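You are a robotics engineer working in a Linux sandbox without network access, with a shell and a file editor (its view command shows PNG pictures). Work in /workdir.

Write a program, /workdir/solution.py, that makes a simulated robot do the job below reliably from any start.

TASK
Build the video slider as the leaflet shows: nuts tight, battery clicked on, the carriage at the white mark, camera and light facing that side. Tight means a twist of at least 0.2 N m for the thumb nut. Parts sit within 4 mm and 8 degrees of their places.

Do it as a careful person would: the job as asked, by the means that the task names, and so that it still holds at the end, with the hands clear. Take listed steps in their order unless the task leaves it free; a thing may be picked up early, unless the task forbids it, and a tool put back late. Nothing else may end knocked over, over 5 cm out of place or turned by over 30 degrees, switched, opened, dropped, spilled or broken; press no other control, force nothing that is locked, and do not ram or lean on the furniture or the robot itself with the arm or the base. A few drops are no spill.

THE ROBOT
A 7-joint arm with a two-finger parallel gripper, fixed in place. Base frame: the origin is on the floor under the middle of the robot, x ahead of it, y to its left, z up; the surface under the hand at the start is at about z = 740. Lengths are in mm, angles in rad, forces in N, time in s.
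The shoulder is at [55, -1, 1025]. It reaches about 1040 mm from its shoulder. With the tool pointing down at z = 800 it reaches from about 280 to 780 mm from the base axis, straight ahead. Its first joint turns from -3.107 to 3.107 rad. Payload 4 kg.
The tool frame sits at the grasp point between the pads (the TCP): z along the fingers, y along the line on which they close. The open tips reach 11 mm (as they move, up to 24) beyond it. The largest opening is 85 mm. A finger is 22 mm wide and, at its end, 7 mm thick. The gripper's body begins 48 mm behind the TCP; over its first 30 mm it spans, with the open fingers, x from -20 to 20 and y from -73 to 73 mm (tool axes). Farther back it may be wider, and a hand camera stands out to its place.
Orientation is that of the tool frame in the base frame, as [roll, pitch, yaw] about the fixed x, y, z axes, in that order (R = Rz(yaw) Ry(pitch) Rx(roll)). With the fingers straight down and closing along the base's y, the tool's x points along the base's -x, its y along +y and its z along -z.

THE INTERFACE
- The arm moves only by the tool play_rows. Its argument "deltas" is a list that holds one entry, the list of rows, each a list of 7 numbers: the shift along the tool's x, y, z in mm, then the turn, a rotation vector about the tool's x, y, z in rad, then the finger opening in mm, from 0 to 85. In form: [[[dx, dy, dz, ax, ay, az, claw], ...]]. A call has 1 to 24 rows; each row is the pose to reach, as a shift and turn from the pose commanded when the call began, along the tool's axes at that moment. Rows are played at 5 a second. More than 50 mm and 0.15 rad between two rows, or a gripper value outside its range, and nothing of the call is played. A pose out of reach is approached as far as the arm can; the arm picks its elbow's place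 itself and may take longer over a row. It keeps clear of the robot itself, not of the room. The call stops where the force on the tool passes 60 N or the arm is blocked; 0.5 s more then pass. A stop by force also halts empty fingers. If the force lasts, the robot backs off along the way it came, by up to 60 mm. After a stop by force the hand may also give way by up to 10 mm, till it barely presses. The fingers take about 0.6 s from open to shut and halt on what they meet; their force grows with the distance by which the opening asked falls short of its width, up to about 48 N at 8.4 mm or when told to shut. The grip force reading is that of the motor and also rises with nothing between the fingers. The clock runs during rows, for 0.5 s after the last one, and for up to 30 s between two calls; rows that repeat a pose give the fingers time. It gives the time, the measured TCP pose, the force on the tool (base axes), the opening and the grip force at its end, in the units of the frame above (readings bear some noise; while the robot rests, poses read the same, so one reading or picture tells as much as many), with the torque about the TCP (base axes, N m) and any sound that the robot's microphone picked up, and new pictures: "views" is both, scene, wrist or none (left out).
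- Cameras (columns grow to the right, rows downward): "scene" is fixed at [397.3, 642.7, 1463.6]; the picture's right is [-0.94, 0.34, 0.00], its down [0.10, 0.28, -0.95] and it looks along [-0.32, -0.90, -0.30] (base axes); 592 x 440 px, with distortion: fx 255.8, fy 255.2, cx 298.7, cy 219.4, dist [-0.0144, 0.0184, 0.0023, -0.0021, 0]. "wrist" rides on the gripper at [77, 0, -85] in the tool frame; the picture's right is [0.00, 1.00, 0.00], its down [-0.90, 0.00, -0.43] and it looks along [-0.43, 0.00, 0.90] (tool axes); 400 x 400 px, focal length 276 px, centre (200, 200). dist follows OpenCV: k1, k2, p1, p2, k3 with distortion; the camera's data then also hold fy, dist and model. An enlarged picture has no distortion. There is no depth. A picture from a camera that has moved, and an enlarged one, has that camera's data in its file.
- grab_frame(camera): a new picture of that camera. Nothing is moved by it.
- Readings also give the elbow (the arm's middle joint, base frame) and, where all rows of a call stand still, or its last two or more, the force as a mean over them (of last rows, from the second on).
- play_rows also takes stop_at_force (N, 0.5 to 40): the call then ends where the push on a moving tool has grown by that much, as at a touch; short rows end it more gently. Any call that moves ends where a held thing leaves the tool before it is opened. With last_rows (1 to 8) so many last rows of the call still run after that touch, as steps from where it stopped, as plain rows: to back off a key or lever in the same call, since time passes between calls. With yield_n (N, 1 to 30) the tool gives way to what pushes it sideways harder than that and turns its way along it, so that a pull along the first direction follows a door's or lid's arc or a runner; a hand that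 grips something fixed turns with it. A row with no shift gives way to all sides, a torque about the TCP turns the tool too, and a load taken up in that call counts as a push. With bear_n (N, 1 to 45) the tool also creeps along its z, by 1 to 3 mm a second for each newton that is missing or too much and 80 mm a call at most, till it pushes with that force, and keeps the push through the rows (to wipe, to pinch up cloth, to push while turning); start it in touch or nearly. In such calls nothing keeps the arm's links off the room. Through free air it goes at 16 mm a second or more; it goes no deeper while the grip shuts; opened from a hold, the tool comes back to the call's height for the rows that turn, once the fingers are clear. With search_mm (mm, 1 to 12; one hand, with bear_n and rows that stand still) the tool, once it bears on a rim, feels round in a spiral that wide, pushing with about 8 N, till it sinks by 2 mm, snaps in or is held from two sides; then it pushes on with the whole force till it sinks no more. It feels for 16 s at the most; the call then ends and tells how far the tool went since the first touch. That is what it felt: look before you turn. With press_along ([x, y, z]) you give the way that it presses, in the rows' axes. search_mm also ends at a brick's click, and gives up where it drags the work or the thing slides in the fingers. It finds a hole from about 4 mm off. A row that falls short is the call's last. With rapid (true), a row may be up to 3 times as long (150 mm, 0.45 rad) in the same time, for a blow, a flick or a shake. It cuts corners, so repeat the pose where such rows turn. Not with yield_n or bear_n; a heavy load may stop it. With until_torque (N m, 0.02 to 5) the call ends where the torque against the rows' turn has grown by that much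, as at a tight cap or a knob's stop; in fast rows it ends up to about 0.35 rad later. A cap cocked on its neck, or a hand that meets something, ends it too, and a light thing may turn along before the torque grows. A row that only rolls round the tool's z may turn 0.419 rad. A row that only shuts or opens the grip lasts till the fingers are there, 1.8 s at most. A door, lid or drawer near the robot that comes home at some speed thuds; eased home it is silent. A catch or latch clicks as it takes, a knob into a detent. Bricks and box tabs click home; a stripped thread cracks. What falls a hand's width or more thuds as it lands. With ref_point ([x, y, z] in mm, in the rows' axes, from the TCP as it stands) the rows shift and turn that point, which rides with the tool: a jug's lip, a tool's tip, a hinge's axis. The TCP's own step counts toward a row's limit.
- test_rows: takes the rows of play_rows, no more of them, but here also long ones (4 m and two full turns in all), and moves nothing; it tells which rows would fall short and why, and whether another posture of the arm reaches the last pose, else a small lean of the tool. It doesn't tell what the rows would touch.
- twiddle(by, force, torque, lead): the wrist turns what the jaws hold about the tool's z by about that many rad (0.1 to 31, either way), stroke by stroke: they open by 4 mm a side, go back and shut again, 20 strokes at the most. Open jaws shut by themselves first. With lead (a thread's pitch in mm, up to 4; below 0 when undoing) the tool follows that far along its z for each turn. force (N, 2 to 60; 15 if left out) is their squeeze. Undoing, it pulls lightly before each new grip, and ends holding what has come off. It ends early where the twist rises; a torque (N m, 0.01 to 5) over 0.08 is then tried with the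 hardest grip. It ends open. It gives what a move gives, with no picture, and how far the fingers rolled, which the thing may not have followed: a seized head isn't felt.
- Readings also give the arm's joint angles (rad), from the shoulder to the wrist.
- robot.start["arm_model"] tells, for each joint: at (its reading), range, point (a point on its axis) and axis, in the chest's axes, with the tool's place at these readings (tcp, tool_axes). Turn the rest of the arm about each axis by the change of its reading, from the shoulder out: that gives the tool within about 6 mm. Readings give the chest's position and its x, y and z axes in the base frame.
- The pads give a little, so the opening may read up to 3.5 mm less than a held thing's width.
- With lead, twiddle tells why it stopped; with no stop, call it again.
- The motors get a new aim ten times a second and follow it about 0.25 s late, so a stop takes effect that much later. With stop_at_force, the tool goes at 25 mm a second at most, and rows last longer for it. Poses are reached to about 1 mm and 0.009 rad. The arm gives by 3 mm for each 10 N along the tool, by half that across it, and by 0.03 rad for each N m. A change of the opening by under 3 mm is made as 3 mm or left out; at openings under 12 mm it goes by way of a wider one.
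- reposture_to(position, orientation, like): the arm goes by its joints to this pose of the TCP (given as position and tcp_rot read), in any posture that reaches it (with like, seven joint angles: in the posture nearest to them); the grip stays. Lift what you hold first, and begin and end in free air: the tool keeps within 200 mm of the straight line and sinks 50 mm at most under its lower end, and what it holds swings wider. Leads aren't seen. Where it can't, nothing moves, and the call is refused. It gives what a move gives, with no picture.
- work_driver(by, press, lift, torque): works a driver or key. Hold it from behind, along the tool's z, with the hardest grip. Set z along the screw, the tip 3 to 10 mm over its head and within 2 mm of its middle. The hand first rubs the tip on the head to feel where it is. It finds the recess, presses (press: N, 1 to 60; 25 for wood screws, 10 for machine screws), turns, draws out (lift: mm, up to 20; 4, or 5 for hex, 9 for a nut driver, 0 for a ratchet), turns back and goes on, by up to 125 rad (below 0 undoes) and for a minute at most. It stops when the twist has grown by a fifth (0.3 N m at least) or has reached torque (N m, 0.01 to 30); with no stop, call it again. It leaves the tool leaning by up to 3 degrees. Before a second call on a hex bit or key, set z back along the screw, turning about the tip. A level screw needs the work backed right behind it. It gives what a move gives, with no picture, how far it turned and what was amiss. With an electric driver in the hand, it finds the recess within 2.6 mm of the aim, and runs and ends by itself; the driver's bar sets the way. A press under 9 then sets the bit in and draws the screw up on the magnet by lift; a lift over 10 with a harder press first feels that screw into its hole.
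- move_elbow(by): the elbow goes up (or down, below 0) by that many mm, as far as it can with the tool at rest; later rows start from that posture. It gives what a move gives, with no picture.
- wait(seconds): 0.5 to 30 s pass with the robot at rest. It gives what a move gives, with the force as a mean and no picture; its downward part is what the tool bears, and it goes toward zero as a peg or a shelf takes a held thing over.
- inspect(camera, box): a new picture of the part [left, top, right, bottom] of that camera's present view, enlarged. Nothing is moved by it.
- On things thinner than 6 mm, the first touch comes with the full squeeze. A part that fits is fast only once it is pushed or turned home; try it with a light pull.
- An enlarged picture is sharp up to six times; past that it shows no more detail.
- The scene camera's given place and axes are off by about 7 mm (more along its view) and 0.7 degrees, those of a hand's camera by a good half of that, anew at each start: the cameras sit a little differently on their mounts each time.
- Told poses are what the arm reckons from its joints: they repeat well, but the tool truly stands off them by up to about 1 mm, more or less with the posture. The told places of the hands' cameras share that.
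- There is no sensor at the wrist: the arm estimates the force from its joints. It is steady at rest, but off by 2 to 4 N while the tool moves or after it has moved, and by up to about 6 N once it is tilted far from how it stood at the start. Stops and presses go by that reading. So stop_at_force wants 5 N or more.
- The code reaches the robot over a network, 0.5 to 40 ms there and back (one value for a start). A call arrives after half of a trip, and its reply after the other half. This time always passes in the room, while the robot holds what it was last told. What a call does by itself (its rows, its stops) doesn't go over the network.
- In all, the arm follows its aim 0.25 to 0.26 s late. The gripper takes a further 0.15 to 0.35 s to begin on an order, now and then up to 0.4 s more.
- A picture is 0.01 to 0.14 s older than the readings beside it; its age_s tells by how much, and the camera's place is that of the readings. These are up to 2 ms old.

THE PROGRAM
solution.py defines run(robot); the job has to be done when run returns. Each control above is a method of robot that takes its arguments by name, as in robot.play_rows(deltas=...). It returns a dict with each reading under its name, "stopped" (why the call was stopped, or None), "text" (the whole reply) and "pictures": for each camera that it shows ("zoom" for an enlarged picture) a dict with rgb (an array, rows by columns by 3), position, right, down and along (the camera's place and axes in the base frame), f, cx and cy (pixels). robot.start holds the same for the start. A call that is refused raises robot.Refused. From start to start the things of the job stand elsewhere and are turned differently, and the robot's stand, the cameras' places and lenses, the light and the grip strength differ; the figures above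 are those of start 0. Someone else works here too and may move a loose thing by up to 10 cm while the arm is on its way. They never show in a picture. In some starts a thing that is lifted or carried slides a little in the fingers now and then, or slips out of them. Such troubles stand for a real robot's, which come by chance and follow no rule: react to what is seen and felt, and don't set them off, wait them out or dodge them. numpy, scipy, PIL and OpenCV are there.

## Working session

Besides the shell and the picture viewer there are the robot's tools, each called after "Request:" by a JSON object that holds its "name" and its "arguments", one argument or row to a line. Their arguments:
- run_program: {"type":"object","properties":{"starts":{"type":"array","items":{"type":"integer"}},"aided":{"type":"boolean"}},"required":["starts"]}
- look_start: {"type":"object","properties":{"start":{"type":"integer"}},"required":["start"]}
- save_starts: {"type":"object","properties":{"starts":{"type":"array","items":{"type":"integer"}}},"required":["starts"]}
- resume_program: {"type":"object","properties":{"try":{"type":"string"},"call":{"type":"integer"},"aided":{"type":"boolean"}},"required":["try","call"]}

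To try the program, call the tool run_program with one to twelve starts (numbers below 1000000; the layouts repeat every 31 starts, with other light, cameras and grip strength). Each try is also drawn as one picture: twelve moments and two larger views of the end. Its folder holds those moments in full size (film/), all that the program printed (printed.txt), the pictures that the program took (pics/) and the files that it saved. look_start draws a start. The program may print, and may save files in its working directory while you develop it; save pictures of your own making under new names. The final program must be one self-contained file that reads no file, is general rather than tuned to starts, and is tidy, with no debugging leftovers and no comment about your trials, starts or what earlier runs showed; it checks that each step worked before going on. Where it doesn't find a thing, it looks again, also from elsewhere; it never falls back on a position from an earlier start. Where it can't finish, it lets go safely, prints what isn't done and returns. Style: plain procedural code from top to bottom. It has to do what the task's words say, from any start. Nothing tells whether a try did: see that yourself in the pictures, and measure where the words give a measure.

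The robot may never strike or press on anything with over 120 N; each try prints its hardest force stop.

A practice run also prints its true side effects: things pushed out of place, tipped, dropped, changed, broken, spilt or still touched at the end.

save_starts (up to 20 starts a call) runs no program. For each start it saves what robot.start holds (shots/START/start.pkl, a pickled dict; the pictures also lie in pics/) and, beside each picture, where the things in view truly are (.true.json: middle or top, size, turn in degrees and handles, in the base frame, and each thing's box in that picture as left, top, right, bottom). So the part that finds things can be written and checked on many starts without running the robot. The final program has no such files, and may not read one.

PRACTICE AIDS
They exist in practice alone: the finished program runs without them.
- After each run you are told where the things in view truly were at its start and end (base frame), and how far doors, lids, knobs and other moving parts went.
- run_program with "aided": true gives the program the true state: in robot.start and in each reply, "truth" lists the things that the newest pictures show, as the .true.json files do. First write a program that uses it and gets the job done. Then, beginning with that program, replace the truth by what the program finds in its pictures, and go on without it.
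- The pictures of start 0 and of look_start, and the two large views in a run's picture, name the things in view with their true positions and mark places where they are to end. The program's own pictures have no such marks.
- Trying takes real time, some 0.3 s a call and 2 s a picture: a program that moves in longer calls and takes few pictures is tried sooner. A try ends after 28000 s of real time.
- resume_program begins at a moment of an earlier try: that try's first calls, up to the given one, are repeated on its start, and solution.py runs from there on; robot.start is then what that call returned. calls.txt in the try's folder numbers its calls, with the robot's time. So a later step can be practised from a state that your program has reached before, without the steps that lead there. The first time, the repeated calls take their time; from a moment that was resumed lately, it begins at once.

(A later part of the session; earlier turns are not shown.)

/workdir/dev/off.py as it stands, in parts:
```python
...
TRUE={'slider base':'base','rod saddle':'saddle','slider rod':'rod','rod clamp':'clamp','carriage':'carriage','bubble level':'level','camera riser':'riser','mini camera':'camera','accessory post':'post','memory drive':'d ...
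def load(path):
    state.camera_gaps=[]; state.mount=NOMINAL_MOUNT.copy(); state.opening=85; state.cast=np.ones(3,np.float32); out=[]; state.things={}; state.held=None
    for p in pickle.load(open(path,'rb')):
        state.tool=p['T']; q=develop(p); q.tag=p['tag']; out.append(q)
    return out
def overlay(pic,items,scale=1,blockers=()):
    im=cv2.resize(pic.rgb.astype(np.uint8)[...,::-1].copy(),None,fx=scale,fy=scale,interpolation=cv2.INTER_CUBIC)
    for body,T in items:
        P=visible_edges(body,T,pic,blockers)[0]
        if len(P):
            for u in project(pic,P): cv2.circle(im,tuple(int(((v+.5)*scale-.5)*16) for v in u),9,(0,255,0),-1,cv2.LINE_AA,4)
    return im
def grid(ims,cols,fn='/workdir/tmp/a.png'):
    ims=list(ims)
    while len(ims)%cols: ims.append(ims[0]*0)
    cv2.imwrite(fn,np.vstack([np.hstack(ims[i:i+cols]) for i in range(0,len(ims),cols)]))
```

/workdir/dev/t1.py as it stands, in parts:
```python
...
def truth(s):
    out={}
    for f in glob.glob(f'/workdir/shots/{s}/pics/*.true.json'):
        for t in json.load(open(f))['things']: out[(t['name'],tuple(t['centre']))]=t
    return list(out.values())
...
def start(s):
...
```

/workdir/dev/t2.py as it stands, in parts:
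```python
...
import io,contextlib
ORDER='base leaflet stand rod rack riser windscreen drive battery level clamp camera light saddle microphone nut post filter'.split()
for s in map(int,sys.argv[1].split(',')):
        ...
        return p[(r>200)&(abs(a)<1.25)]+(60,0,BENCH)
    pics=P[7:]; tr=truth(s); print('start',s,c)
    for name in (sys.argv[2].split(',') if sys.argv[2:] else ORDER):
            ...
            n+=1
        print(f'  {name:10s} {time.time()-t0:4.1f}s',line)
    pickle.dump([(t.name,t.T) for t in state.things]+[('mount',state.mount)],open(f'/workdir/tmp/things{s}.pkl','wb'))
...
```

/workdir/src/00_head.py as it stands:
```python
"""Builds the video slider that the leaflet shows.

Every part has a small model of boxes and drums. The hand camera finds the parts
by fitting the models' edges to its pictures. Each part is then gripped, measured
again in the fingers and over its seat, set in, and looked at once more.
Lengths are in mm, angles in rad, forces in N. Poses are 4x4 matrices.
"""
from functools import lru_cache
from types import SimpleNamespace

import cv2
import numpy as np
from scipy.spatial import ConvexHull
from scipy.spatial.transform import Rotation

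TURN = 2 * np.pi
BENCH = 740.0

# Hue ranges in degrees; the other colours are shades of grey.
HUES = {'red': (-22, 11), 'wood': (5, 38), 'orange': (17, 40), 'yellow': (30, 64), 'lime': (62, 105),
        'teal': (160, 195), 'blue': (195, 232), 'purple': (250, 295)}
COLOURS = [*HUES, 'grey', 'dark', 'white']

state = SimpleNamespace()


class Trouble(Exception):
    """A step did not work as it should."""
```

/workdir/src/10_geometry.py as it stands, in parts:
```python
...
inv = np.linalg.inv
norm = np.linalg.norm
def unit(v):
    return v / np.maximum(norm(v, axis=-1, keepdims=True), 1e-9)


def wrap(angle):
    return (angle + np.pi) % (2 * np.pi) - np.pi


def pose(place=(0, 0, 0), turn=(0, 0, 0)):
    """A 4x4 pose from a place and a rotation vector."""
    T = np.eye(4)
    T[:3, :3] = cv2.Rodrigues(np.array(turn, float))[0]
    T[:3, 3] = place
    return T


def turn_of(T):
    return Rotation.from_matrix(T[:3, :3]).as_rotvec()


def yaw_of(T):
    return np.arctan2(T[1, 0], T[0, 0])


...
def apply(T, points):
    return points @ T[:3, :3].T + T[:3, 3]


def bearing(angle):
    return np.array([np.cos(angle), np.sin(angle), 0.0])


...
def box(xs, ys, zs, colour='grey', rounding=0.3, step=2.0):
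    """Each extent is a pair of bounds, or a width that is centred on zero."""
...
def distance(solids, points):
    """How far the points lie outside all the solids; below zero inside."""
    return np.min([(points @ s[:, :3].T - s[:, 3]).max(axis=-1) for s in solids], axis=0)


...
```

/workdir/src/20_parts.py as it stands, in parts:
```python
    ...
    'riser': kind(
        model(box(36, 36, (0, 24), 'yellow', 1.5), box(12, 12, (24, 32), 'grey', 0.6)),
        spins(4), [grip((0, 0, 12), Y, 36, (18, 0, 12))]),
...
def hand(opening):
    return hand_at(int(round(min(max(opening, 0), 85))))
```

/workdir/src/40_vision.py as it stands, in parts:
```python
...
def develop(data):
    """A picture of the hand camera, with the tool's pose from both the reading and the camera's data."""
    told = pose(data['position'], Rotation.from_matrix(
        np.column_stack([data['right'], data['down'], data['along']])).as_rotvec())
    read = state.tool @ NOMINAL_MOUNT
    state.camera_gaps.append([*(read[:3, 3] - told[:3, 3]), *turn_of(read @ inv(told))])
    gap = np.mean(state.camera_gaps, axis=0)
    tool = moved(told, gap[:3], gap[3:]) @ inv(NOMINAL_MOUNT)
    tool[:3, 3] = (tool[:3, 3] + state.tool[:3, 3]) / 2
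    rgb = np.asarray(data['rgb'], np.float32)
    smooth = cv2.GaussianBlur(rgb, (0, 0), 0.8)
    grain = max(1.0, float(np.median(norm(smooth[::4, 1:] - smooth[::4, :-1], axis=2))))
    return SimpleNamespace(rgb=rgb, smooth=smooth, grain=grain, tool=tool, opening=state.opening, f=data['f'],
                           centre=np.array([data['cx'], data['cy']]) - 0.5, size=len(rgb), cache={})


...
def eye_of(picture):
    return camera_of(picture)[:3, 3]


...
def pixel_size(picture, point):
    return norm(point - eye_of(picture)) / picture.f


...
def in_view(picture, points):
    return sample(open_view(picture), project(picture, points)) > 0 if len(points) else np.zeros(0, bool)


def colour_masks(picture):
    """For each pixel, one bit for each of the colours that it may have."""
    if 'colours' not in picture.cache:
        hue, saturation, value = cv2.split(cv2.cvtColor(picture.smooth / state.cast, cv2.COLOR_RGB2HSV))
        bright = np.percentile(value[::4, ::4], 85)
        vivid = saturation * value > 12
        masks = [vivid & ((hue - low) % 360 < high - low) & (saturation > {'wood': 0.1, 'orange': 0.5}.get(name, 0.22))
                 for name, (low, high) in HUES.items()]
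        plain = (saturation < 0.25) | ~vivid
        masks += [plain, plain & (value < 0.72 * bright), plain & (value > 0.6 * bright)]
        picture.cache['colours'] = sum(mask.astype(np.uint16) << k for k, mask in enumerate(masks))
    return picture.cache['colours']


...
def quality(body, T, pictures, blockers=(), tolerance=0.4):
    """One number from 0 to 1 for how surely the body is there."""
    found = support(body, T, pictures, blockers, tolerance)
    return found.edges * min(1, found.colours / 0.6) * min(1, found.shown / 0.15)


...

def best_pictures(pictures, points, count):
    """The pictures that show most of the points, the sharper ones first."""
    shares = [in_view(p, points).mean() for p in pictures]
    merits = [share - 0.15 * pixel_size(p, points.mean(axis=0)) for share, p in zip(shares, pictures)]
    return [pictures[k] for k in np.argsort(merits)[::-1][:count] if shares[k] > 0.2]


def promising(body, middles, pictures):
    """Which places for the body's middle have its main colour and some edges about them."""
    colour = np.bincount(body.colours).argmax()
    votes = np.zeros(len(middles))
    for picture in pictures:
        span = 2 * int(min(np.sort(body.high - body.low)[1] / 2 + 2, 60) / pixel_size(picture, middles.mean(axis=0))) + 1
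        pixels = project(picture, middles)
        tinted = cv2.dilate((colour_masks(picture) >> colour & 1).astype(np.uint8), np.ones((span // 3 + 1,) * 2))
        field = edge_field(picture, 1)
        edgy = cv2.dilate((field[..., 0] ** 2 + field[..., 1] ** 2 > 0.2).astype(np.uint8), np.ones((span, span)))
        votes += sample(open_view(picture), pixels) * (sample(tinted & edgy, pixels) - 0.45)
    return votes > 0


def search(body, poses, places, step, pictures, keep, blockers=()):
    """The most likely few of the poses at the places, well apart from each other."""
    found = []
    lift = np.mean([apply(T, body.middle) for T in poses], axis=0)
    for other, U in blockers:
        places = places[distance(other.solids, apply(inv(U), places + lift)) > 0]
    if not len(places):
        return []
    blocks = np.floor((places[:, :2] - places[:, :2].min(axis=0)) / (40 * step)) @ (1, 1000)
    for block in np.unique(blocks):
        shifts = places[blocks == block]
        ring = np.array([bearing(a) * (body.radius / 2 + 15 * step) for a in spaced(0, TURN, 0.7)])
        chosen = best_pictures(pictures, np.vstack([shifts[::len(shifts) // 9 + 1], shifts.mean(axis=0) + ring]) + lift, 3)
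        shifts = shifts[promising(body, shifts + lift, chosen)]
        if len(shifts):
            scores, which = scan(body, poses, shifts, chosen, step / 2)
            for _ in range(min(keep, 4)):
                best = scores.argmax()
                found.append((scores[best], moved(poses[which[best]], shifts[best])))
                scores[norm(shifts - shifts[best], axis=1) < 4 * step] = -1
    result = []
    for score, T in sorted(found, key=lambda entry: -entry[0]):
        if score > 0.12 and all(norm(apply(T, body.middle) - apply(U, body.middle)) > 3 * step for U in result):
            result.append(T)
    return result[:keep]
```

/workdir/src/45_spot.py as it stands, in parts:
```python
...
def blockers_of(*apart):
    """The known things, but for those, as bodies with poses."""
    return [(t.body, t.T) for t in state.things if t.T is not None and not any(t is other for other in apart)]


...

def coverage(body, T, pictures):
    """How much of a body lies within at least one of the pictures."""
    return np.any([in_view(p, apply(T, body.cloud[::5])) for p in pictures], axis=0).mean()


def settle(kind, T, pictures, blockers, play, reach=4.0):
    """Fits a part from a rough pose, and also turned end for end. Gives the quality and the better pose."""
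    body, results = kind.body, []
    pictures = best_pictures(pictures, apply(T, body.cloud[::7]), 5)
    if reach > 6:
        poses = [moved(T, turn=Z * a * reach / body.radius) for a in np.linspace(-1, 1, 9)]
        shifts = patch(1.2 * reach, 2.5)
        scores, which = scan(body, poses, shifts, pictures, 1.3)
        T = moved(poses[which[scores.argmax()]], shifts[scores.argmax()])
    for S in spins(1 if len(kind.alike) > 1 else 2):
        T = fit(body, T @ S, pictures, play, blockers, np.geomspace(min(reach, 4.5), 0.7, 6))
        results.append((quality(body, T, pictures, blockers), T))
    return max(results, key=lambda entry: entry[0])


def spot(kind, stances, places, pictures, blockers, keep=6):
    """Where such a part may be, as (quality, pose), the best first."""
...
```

View /workdir/tmp/a.png

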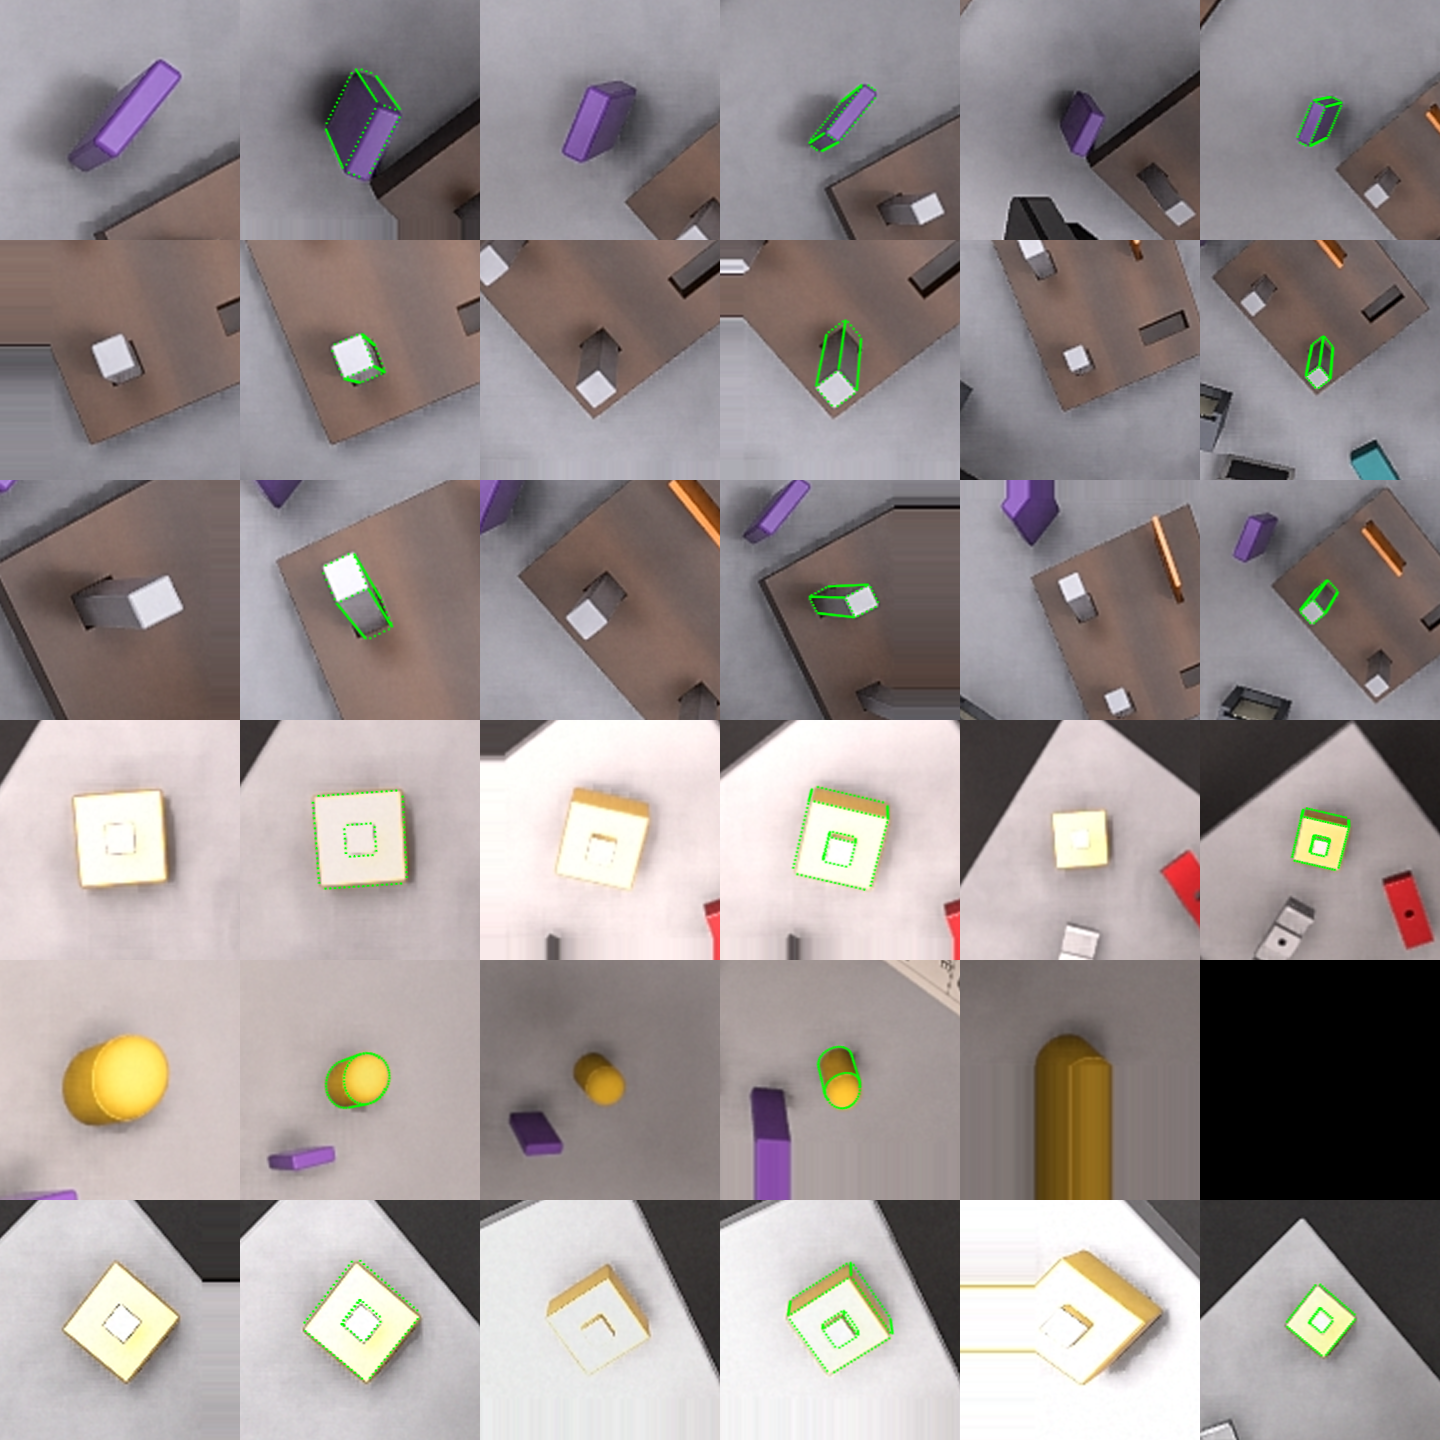

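```bash
cd /workdir
cat > tmp/m.py <<'E'
__name__='x'
exec(open('/workdir/dev/t1.py').read())
for s in range(20):
    tr=truth(s); b=[t for t in tr if t['name']=='slider base'][0]; S=np.array([60,0,0])
    d=bearing(np.radians(b['yaw'])); r=lambda p:int(norm((np.array(p)-S)[:2]))
    st=pickle.load(open(f'/workdir/shots/{s}/start.pkl','rb'))
    c=[t for t in tr if t['name']=='carriage'][0]['centre']
    print(s,'studs',r(b['centre']+159*d),r(b['centre']-159*d),' '.join(f"{TRUE[t['name']][:3]}{r(t['centre'])}" for t in sorted(tr,key=lambda t:t['name'])),'| start',np.round(st['position']),round(np.arctan2(c[1],c[0]-60),2))
print(st['arm_model'])
E
python3 tmp/m.py
```

```text
0 studs 613 625 pos523 pos578 lev680 ris723 car497 dri723 mic707 cam701 cla508 cla576 sad526 sad443 bas598 rod358 rod405 win831 | start [  96. -454. 1039.] -0.78
1 studs 600 581 pos489 pos522 lev751 ris505 car448 dri563 mic726 cam583 cla521 cla645 sad460 sad399 bas569 rod313 rod361 win676 | start [ 471.  272. 1062.] 0.7
2 studs 640 614 pos517 pos554 lev395 ris542 car499 dri655 mic733 cam706 cla586 cla732 sad497 sad476 bas607 rod336 rod419 win740 | start [ 181. -423. 1020.] -0.86
3 studs 569 575 pos466 pos495 lev480 ris491 car452 dri662 mic644 cam602 cla702 cla571 sad431 sad568 bas550 rod285 rod376 win715 | start [ 109. -429.  991.] -0.71
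4 studs 718 699 pos586 pos620 lev578 ris658 car568 dri727 mic776 cam733 cla584 cla703 sad590 sad519 bas690 rod399 rod470 win836 | start [ 434. -308. 1027.] -0.82
5 studs 688 657 pos547 pos581 lev647 ris522 car547 dri751 mic736 cam742 cla798 cla599 sad552 sad650 bas654 rod400 rod448 win765 | start [ 185. -382. 1036.] -0.83
6 studs 637 568 pos475 pos517 lev790 ris357 car478 dri621 mic758 cam663 cla467 cla609 sad481 sad414 bas582 rod325 rod406 win736 | start [ 154. -434. 1049.] -1.03
7 studs 676 667 pos565 pos600 lev683 ris824 car546 dri763 mic893 cam694 cla578 cla574 sad483 sad569 bas652 rod408 rod456 win567 | start [  34. -447.  986.] -0.67
8 studs 690 659 pos586 pos620 lev626 ris876 car545 dri627 mic646 cam738 cla469 cla588 sad559 sad514 bas656 rod408 rod725 win841 | start [ 490. -234.  992.] -0.82
9 studs 626 652 pos477 pos519 lev710 ris879 car504 dri347 mic732 cam666 cla546 cla485 sad506 sad573 bas619 rod373 rod421 win745 | start [  54. -440. 1007.] -0.85
10 studs 629 603 pos532 pos570 ris435 car500 lig636 dri786 mic537 cam685 cla624 cla519 sad577 sad485 bas596 rod371 rod420 win725 | start [ 445. -128. 1062.] -0.82
11 studs 634 632 pos518 pos546 lev729 ris464 car517 dri783 mic570 cam689 cla567 cla547 sad463 sad526 bas613 rod391 rod438 win829 | start [ 535.  -97. 1011.] -0.93
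12 studs 557 602 pos437 pos472 lev546 ris712 car455 dri691 mic643 cam578 cla806 cla478 sad479 sad562 bas558 rod313 rod361 win715 | start [ 279. -357.  980.] -0.71
13 studs 598 629 pos472 pos511 lev749 ris852 car458 dri352 mic628 cam672 cla568 cla540 sad475 sad437 bas592 rod306 rod354 win570 | start [  -7. -460. 1047.] -0.93
14 studs 624 613 pos515 pos534 lev697 ris466 car501 dri664 mic770 cam694 cla495 cla532 sad726 sad513 bas598 rod357 rod405 win689 | start [ 341. -308. 1087.] -0.95
15 studs 662 606 pos586 pos629 lev409 ris734 car525 dri787 mic775 cam703 cla509 cla407 sad485 sad593 bas614 rod381 rod425 win593 | start [ -76. -369. 1077.] -1.02
16 studs 669 697 pos585 pos609 lev559 ris720 car542 dri492 mic842 cam752 cla654 cla538 sad557 sad495 bas664 rod419 rod466 win581 | start [ 293. -355. 1031.] -0.79
17 studs 615 632 pos475 pos511 lev564 ris708 car487 dri607 mic713 cam528 cla718 cla544 sad591 sad476 bas603 rod341 rod421 win803 | start [ 470.  -14. 1087.] -0.74
18 studs 641 539 pos549 pos604 lev642 ris692 car488 dri633 mic804 cam671 cla271 cla519 sad326 sad597 bas571 rod336 rod375 win716 | start [ 459.   33. 1086.] -0.64
19 studs 603 636 pos517 pos558 lev532 ris715 car500 dri676 mic687 cam695 cla489 cla612 sad440 sad468 bas599 rod363 rod411 win822 | start [ 492.  -86. 1084.] -0.82
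{'at': [0.16668, 0.32428, 0.53093, 1.37951, -0.16354, 1.47986, -2.78502], 'range': [[-3.05433, 3.05433], [-2.19911, 2.19911], [-3.05433, 3.05433], [0.03491, 2.53073], [-3.05433, 3.05433], [-2.04204, 2.04204], [-3.05433, 3.05433]], 'point': [[60.0, 0.0, -128.4], [60.9, -5.3, 0.0], [128.1, -0.5, 199.4], [196.3, 16.6, 397.8], [393.0, -49.8, 378.1], [491.9, -86.4, 368.6], [492.2, -86.2, 201.2]], 'axis': [[0.0, 0.0, 1.0], [-0.1659, 0.9861, 0.0], [-0.3142, -0.0529, -0.9479], [0.3302, 0.93, -0.1613], [-0.9336, 0.347, 0.0895], [0.3485, 0.9373, 0.0008], [-0.0014, -0.0003, 1.0]], 'slides': [False, False, False, False, False, False, False], 'tcp': [492.4, -86.1, 59.1], 'tool_axes': [[-1.0, -0.0007, -0.0014], [-0.0007, 1.0, 0.0003], [0.0014, 0.0003, -1.0]]}
```

```bash
cd /workdir && cat > src/30_arm.py <<'E'


# ---------------------------------------------------------------- the arm

UPPER_ARM, FOREARM, HAND_LENGTH = 421.0, 314.0, 310.0
FULL_STRETCH = 731.0
CRUISE = BENCH + 95


def note(reply):
    state.tool = pose(reply['position'], Rotation.from_euler('xyz', reply['tcp_rot']).as_rotvec())
    state.roll, state.opening = reply['joint angles'][6], reply['opening']
    return reply


def azimuth(place):
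    return np.arctan2(place[1] - state.shoulder[1], place[0] - state.shoulder[0])


def posture(T):
    """How far the wrist is from the shoulder, and the angles of its three joints, with the elbow up."""
    wrist = T[:3, 3] - HAND_LENGTH * T[:3, 2] - state.shoulder
    stretch, out = norm(wrist), unit(wrist * (1, 1, 0))
    side = np.array([-out[1], out[0], 0])
    cosine = (FOREARM ** 2 + stretch ** 2 - UPPER_ARM ** 2) / (2 * FOREARM * stretch)
    pitch = np.arcsin(wrist[2] / stretch) - np.arccos(min(max(cosine, -1), 1))
    forearm, under = np.cos(pitch) * out + np.sin(pitch) * Z, np.sin(pitch) * out - np.cos(pitch) * Z
    x, y, z = forearm @ T[:3, :3]
    return SimpleNamespace(stretch=stretch, swivel=np.arctan2(side @ T[:3, 2], under @ T[:3, 2]),
                           bend=np.arctan2(np.hypot(x, y), z), roll=np.arctan2(y, x))


def strain(T):
    """How awkward a pose of the tool is for the arm; endless where it cannot be reached."""
    p = posture(T)
    if not 250 < p.stretch < FULL_STRETCH or p.bend > 1.95 or abs(p.swivel) > 1.2 or abs(p.roll) > 2.8:
        return np.inf
    return (max(p.stretch - 690, 0) / 50) ** 2 + 2 * max(abs(p.roll) - 2.3, 0) ** 2 + 0.4 * p.swivel ** 2


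def tool_pose(place, tilt, twist):
    """The tool pointing down, twisted off the arm's bearing, and then tilted by a rotation vector."""
    return pose(place, tilt) @ pose(turn=Z * (azimuth(place) + twist)) @ pose(turn=X * np.pi)


def attitude(T, roll):
    """Place, tilt and twist of a pose of the tool. Its last joint tells in which round the twist is."""
    tilt = swing(-Z, T[:3, 2])
    twist = yaw_of(pose(turn=-tilt) @ T) - azimuth(T[:3, 3])
    return np.array([*T[:3, 3], *tilt, roll + wrap(twist - roll)])


def leg(start, end, speed):
    """The rows from one attitude to another, with a soft start and end."""
    change = end - start
    turning = norm(change[3:6]) + abs(change[6]) + 1.3 * abs(wrap(azimuth(end) - azimuth(start)))
    count = int(np.ceil(1.5 * max(5 * norm(change[:3]) / speed, turning / 0.14)))
    shares = np.arange(1, count + 1) / max(count, 1)
    return [tool_pose(a[:3], a[3:6], a[6]) for a in start + np.outer(shares ** 2 * (3 - 2 * shares), change)]


def play(path, **options):
    """Takes the tool through the poses. Gives the last reply; a stop that was not asked for is trouble."""
    for first in range(0, len(path), 24):
        steps = [inv(state.aim) @ T for T in path[first:first + 24]]
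        rows = [[float(v) for v in (*D[:3, 3], *turn_of(D), state.claw)] for D in steps]
        reply = note(state.robot.play_rows(deltas=[rows], **options))
        state.aim = state.tool if reply['stopped'] else state.aim @ steps[-1]
        log_stop(reply, options)
        if reply['stopped']:
            if not options:
                raise Trouble(f"a move was stopped ({reply['stopped']})")
            break
    return reply


def glide(goal, speed=80.0, rest=1, **options):
    """Goes straight to a pose nearby."""
    start = attitude(state.aim, state.roll)
    return play(leg(start, attitude(goal, start[6]), speed) + [goal] * rest, **options)


def set_claw(opening):
    state.claw = float(np.clip(opening, 0, 85))
    return play([state.aim] * 5)


def trim(share=0.5):
    """Rows count from the commanded pose. This moves the idea of it toward where the free tool really is."""
    error = inv(state.aim) @ state.tool
    if norm(error[:3, 3]) > 8 or norm(turn_of(error)) > 0.06:
        state.aim = state.tool
        raise Trouble('the arm fell short of its aim')
    state.aim = state.aim @ pose(share * error[:3, 3], share * turn_of(error))


# ---------------------------------------------------------------- keeping clear

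def gap_to(body, T, others):
    """The least distance from a body to the others (body, pose); 40 stands for plenty."""
    gap, points = 40.0, apply(T, body.cloud)
    for other, U in others:
        local = apply(inv(U), points)
        local = local[(np.maximum(other.low - local, local - other.high) < gap).all(axis=1)]
        if len(local):
            gap = min(gap, distance(other.solids, local).min(),
                      distance(body.solids, apply(inv(T) @ U, other.cloud)).min())
    return gap


def lowest(body, T):
    return (body.cloud @ T[2, :3]).min() + T[2, 3]


def carried(T):
    """What moves with the tool at that pose, as (body, pose)."""
    shape = hand(state.opening)
    return [(shape.pads, T), (shape.rest, T)] + ([(state.held.body, T @ state.hold)] if state.held else [])


def room(T):
    others = blockers_of(state.held)
    return min(min(gap_to(body, U, others), lowest(body, U) - BENCH) for body, U in carried(T))


def raised(a, height):
    """An attitude lifted until everything is over that height, and drawn in as far as the arm needs."""
    a = a.copy()
    a[2] += max(0, height - min(lowest(body, U) for body, U in carried(tool_pose(a[:3], a[3:6], a[6]))))
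    while posture(tool_pose(a[:3], a[3:6], a[6])).stretch > FULL_STRETCH + 1:
        a[:3] -= 2 * bearing(azimuth(a))
    return a


def travel(goal):
    """Goes up, across and down to a pose, no higher than is needed to keep clear of everything."""
    start, end = attitude(state.aim, state.roll), attitude(goal, posture(goal).roll)
    speed = 170.0 if state.held else 235.0
    needed = min(15, room(state.aim) - 1, room(goal) - 1)
    floor = BENCH if norm((end - start)[:2]) < 60 else CRUISE
    for height in np.arange(floor, BENCH + 340, 30):
        stops = [start, raised(start, height), raised(end, height), end]
        path = [T for a, b in zip(stops, stops[1:]) for T in leg(a, b, speed)]
        if all(room(T) >= needed for T in path):
            play(path + [goal] * 2)
            trim()
            return
    raise Trouble('no free way was found')


def cheapest(options, extra):
    """The best of the options (cost, item), where a slow, further cost is worked out only as far as needed."""
    best = (np.inf, None)
    for cost, item in sorted(options, key=lambda option: option[0]):
        if cost >= best[0]:
            break
        cost += extra(item)
        if cost < best[0]:
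            best = (cost, item)
    return best
E
python3 - <<'E'
s=open('/workdir/src/10_geometry.py').read()
s=s.replace('''def bearing(angle):''','''def swing(a, b):
    """The shortest turn that takes direction a to direction b."""
    axis = np.cross(a, b)
    return unit(axis) * np.arctan2(norm(axis), a @ b)


def bearing(angle):''')
open('/workdir/src/10_geometry.py','w').write(s)
s=open('/workdir/src/40_vision.py').read()
s=s.replace('''        picture.cache['colours'] = sum(mask.astype(np.uint16) << k for k, mask in enumerate(masks))''','''        glare = (picture.smooth[..., :2].min(axis=2) > 235) & (picture.smooth[..., 2] <= picture.smooth[..., 1])
        masks[COLOURS.index('gold')] |= glare
        picture.cache['colours'] = sum(mask.astype(np.uint16) << k for k, mask in enumerate(masks))''')
a=s.index('def best_pictures'); b=s.index('def promising')
s=s[:a]+'''def best_pictures(pictures, points, count):
    """The pictures that show most of the points, sharply and from different sides."""
    middle, chosen = points.mean(axis=0), []
    shares = np.array([in_view(p, points).mean() for p in pictures])
    merits = np.where(shares > 0.2, shares - [0.15 * pixel_size(p, middle) for p in pictures], -np.inf)
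    sights = unit(np.array([eye_of(p) for p in pictures]) - middle)
    while len(chosen) < count and merits.max() > -np.inf:
        best = merits.argmax()
        chosen.append(pictures[best])
        merits -= np.maximum(0.25 - norm(sights - sights[best], axis=1), 0)
        merits[best] = -np.inf
    return chosen


'''+s[b:]
s=s.replace("    found = []\n    lift","    found, apart = [], min(max(4 * step, 0.7 * body.radius), 40)\n    lift")
s=s.replace("axis=1) < 4 * step] = -1","axis=1) < apart] = -1").replace("> 3 * step for U in result","> 0.7 * apart for U in result")
open('/workdir/src/40_vision.py','w').write(s)
s=open('/workdir/src/00_head.py').read()
s=s.replace("""'yellow': (30, 64), 'lime': (62, 105),
        'teal'""","""'yellow': (30, 64), 'gold': (30, 66),
        'lime': (62, 105), 'teal'""")
open('/workdir/src/00_head.py','w').write(s)
s=open('/workdir/src/20_parts.py').read()
s=s.replace("box(36, 36, (0, 24), 'yellow', 1.5)","box(36, 36, (0, 24), 'gold', 1.5)")
open('/workdir/src/20_parts.py','w').write(s)
s=open('/workdir/src/45_spot.py').read()
a=s.index('def coverage'); b=s.index('def settle')
s=s[:a]+'''def coverage(body, T, pictures):
    """How much of a body the pictures take in; what shows from one place only counts less."""
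    points, seen = apply(T, body.cloud[::5]), {}
    for picture in pictures:
        place = tuple(np.round(picture.place))
        seen[place] = seen.get(place, False) | in_view(picture, points)
    return np.sqrt(np.minimum(np.sum(list(seen.values()), axis=0) / min(len(seen), 2), 1)).mean()


'''+s[b:]
open('/workdir/src/45_spot.py','w').write(s)
s=open('/workdir/src/40_vision.py').read()
s=s.replace("size=len(rgb), cache={})","size=len(rgb),\n                           place=state.tool[:3, 3], cache={})")
open('/workdir/src/40_vision.py','w').write(s)
s=open('/workdir/dev/t2.py').read()
a=s.index("        R=spot"); b=s.index("        print(f'  {name")
s=s[:a]+'''        line=''
        for n in range(k.count+1):
            R=spot(k,k.stances,places,pics,blockers_of(),8)
            if not R: break
            q,U=R[0]
            m=apply(U,k.body.middle); e=[m-t['centre'] for t in tr if TRUE[t['name']]==name]
            e=f'e{min(map(norm,e)):.1f}' if e else m.round()
            if n<k.count:
                line+=f' {q:.2f} {e}'
                if q>.5: state.things.append(SimpleNamespace(name=name,body=k.body,T=U))
                else: line+=' MISS'; break
            elif q>.35: line+=f' | {q:.2f} {m.round()}'
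'''+s[b:]
s=s.replace("print(f'  {name:10s} {time.time()-t0:4.1f}s',line)","print(name[:4]+line,end='; ')").replace("print('start',s,c)","print('\\nstart',s,c)").replace('riser windscreen','windscreen riser')
open('/workdir/dev/t2.py','w').write(s)
E
(OMP_NUM_THREADS=1 python3 dev/t2.py 0,1,3,7 > tmp/o1.txt &  OMP_NUM_THREADS=1 python3 dev/t2.py 11,18,8,9 > tmp/o2.txt; wait); cat tmp/o1.txt tmp/o2.txt
```

```text
start 0 [1.01 0.97 1.02]
base 0.70 e0.9 | 0.72 [ 487. -421.  770.]; leaf 0.63 [  13. -594.  868.] 0.60 [ 682. -556.  872.] | 0.42 [-229. -836.  868.]; stan 0.01 [  -2. -945.  750.] MISS; rod 0.78 e35.3 0.63 e764.2 | 0.58 [ 303. -332.  748.]; rack 0.17 [ 328. -311.  747.] MISS; wind 0.86 e0.9; rise 0.74 e1.6; driv 0.80 e2.0; batt 0.82 [ 256. -459.  748.]; leve 0.69 e1.1; clam 0.75 e1.1 0.70 e0.5 | 0.38 [-112. -808.  748.]; came 0.78 e375.8 | 0.54 [ 294. -662.  764.]; ligh 0.55 [ 261. -561.  762.] | 0.56 [  68. -777.  762.]; sadd 0.77 e0.8 0.69 e0.5; micr 0.48 e0.3 MISS; nut 0.71 [ 546. -172.  748.] 0.70 [ 627. -213.  748.]; post 0.70 e764.7 0.73 e762.0 | 0.62 [ 895. -456.  780.]; filt 0.00 [  46. -770.  772.] MISS; 
start 1 [0.99 0.98 1.03]
base 0.85 e1.7 | 0.81 [451. 416. 771.]; leaf 0.64 [239. 559. 868.] 0.64 [677. 510. 873.] | 0.48 [ 725. -186.  867.]; stan 0.93 [540.  35. 750.] | 0.53 [ 754. -115.  750.]; rod 0.73 e41.7 0.71 e793.1 | 0.62 [332. 244. 748.]; rack 0.10 [266. 232. 746.] MISS; wind 0.93 e1.3; rise 0.84 e1.0; driv 0.83 e1.2; batt 0.98 [504. 190. 749.]; leve; clam 0.47 e989.1 MISS; came 0.72 e1.4 | 0.43 [ 907. -137.  764.]; ligh 0.79 [645. 125. 761.] | 0.43 [ 900. -139.  762.]; sadd 0.34 e902.0 MISS; micr 0.77 e1.6; nut 0.19 [ 924. -115.  748.] MISS; post 0.50 e469.2 0.40 e1137.6 MISS; filt 0.60 [536.  -4. 772.] | 0.79 [534.  -4. 774.]; 
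start 3 [1.01 0.99 1.  ]
base 0.77 e1.0 | 0.76 [ 449. -388.  771.]; leaf 0.62 [ 693. -488.  870.] 0.43 [ -82. -617.  870.] MISS; stan 0.93 [  98. -453.  750.] | 0.39 [  -9. -643.  750.]; rod 0.91 e2.9 0.78 e4.8 | 0.78 [ 305. -163.  759.]; rack 0.45 [ 339. -236.  748.] MISS; wind 0.96 e1.2; rise 0.78 e0.6; driv 0.89 e1.7; batt 0.96 [ 292. -412.  749.]; leve 0.76 e0.8; clam 0.72 e0.8 0.72 e0.9 | 0.47 [-112. -730.  748.]; came 0.71 e0.3 | 0.52 [ -31. -798.  764.]; ligh 0.72 [ 187. -528.  762.] | 0.50 [ -30. -794.  762.]; sadd 0.81 e1.3 0.72 e0.9 | 0.38 [ -34. -804.  749.]; micr 0.71 e1.0; nut 0.85 [ 673. -310.  748.] 0.84 [ 661. -247.  748.]; post 0.80 e2.9 0.48 e395.4 MISS; filt 0.53 [  55. -445.  772.] | 0.60 [  59. -445.  773.]; 
start 7 [1.01 0.98 1.01]
base 0.57 e1.3 | 0.51 [ 509. -475.  771.]; leaf 0.51 [ 617. -668.  870.] 0.51 [ 616. -668.  870.] | 0.51 [ 616. -668.  870.]; stan 0.65 [ 162. -551.  751.] | 0.49 [  52. -774.  749.]; rod 0.65 e335.6 0.60 e18.0 | 0.58 [ 337. -306.  748.]; rack 0.07 [  40. -685.  746.] MISS; wind 0.53 e2.2; rise 0.59 e2.0; driv 0.60 e2.3; batt 0.64 [ 391. -455.  749.]; leve 0.40 e1.5 MISS; clam 0.59 e1.7 0.57 e1.4 | 0.39 [ -80. -843.  748.]; came 0.53 e2.6 | 0.40 [   4. -906.  764.]; ligh 0.53 [ 228. -668.  762.] | 0.44 [ 278. -406.  762.]; sadd 0.65 e1.1 0.52 e2.0; micr 0.59 e2.6; nut 0.61 [ 832. -473.  748.] 0.54 [ 756. -278.  748.]; post 0.42 e1214.8 MISS; filt 0.65 [ 119. -553.  770.] | 0.53 [ 119. -551.  771.]; 
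start 11 [1.05 0.98 0.97]
base 0.82 e1.2 | 0.80 [ 492. -436.  771.]; leaf 0.57 [ 699. -557.  874.] 0.55 [  -3. -612.  868.] | 0.55 [  -3. -611.  868.]; stan 0.06 [ 234. -363.  749.] MISS; rod 0.81 e342.1 0.64 e13.2 | 0.75 [ 335. -273.  747.]; rack 0.20 [ 310. -299.  747.] MISS; wind 0.98 e0.9; rise 0.80 e1.2; driv 0.76 e1.8; batt 0.88 [ 259. -585.  749.]; leve 0.80 e0.6; clam 0.83 e0.7 0.76 e0.6 | 0.45 [-200. -889.  748.]; came 0.66 e0.8 | 0.38 [  38. -933.  764.]; ligh 0.47 [  33. -934.  762.] MISS; sadd 0.82 e0.8 0.74 e0.2 | 0.41 [  41. -933.  750.]; micr 0.27 e248.9 MISS; nut 0.89 [ 625. -429.  748.] 0.83 [ 684. -382.  748.]; post 0.46 e95.7 MISS; filt 0.00 [  56. -788.  772.] MISS; 
start 18 [1.02 0.97 1.01]
base 0.81 e1.8 | 0.75 [ 589. -217.  769.]; leaf 0.73 [ 759. -248.  873.] 0.69 [ 758. -248.  870.] | 0.67 [ 758. -248.  870.]; stan 0.90 [ 343. -487.  749.] | 0.48 [ 435. -758.  750.]; rod 0.76 e5.7 0.70 e5.3 | 0.88 [ 324. -216.  747.]; rack 0.29 [ 374. -214.  747.] MISS; wind 0.98 e1.3; rise 0.83 e1.9; driv 0.94 e1.5; batt 0.96 [ 525. -554.  748.]; leve 0.86 e1.3; clam 0.88 e1.2 0.85 e0.4 | 0.44 [ 389. -894.  748.]; came 0.56 e2.5 | 0.48 [ 491. -886.  764.]; ligh 0.77 [ 323. -616.  761.] | 0.40 [ 308. -888.  762.]; sadd 0.81 e1.7 0.81 e1.0; micr 0.77 e1.3; nut 0.91 [478. -52. 748.] 0.89 [581.  13. 747.]; post 0.24 e437.0 MISS; filt 0.73 [ 315. -518.  772.] | 0.86 [ 316. -519.  774.]; 
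start 8 [1.02 0.98 1.01]
base 0.77 e1.3 | 0.68 [ 473. -509.  770.]; leaf 0.56 [ 562. -699.  873.] 0.50 [ 849. -404.  871.] | 0.54 [ 232. -446.  871.]; stan 0.87 [ 134. -574.  749.] | 0.40 [  -9. -786.  749.]; rod 0.79 e4.3 0.67 e25.7 | 0.66 [ 525. -526.  748.]; rack 0.72 [ 356. -315.  747.]; wind 0.89 e1.5; rise 0.18 e843.4 MISS; driv 0.81 e1.6; batt 0.94 [ 231. -478.  749.]; leve 0.82 e1.2; clam 0.86 e1.2 0.82 e1.0 | 0.45 [-113. -872.  748.]; came 0.66 e2.0 | 0.43 [ -38. -939.  763.]; ligh 0.66 [ 224. -670.  761.] | 0.41 [-154. -812.  762.]; sadd 0.79 e0.8 0.76 e1.1; micr 0.62 e1.0; nut 0.91 [ 648. -380.  747.] 0.26 [-157. -799.  748.] MISS; post 0.38 e1177.2 MISS; filt 0.60 [  92. -572.  772.] | 0.54 [  91. -571.  772.]; 
start 9 [1.01 0.98 1.01]
base 0.74 e1.7 | 0.75 [ 519. -415.  769.]; leaf 0.63 [ 599. -621.  870.] 0.63 [ 599. -621.  871.] | 0.60 [  55. -553.  869.]; stan 0.84 [ 198. -455.  749.] | 0.39 [  60. -716.  749.]; rod 0.77 e3.4 0.74 e4.1 | 0.73 [ 348. -242.  747.]; rack 0.34 [ 344. -235.  747.] MISS; wind 0.88 e0.9; rise 0.77 e1.8; driv 0.18 e10.4 MISS; batt 0.93 [ 287. -523.  749.]; leve 0.76 e1.2; clam 0.78 e3.0 0.64 e1.8 | 0.55 [ -76. -766.  747.]; came 0.67 e1.2 | 0.42 [   4. -830.  764.]; ligh 0.72 [ 271. -627.  761.] | 0.36 [ 494. -878.  762.]; sadd 0.60 e1.5 0.59 e2.0; micr 0.66 e2.2; nut 0.75 [ 662. -236.  747.] 0.66 [ 724. -206.  748.]; post 0.71 e1.8 0.56 e469.2 | 0.54 [ 206. -497.  779.]; filt 0.61 [ 156. -466.  771.] | 0.68 [ 159. -463.  775.]; 
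```

```bash
cd /workdir && cat > tmp/m.py <<'E'
__name__='x'
exec(open('/workdir/dev/t1.py').read())
import io,contextlib
ims=[]
for s in (0,7,8,11):
    with contextlib.redirect_stdout(io.StringIO()): P,T=start(s)
    k=KINDS['rod']; Ts=[pose(t['centre'],Z*np.radians(t['yaw'])) for t in truth(s) if t['name']=='slider rod']
    pics=best_pictures(P[7:],apply(Ts[1],k.body.cloud[::7]),5)
    Ts=[fit(k.body,T,pics,k.play) for T in Ts]; print([quality(k.body,T,pics) for T in Ts])
    ims+=[overlay(p,[(k.body,T) for T in Ts] if i==1 else []) for i,p in enumerate(pics[:4])]
grid(ims,4)
E
OMP_NUM_THREADS=1 python3 tmp/m.py
```

```text
[np.float64(0.7409100808495642), np.float64(0.6925386154348501)]
[np.float64(0.5518142092549981), np.float64(0.5138789249711394)]
[np.float64(0.8801177380563046), np.float64(0.821811593582154)]
[np.float64(0.7814796518475697), np.float64(0.782526454660306)]
```

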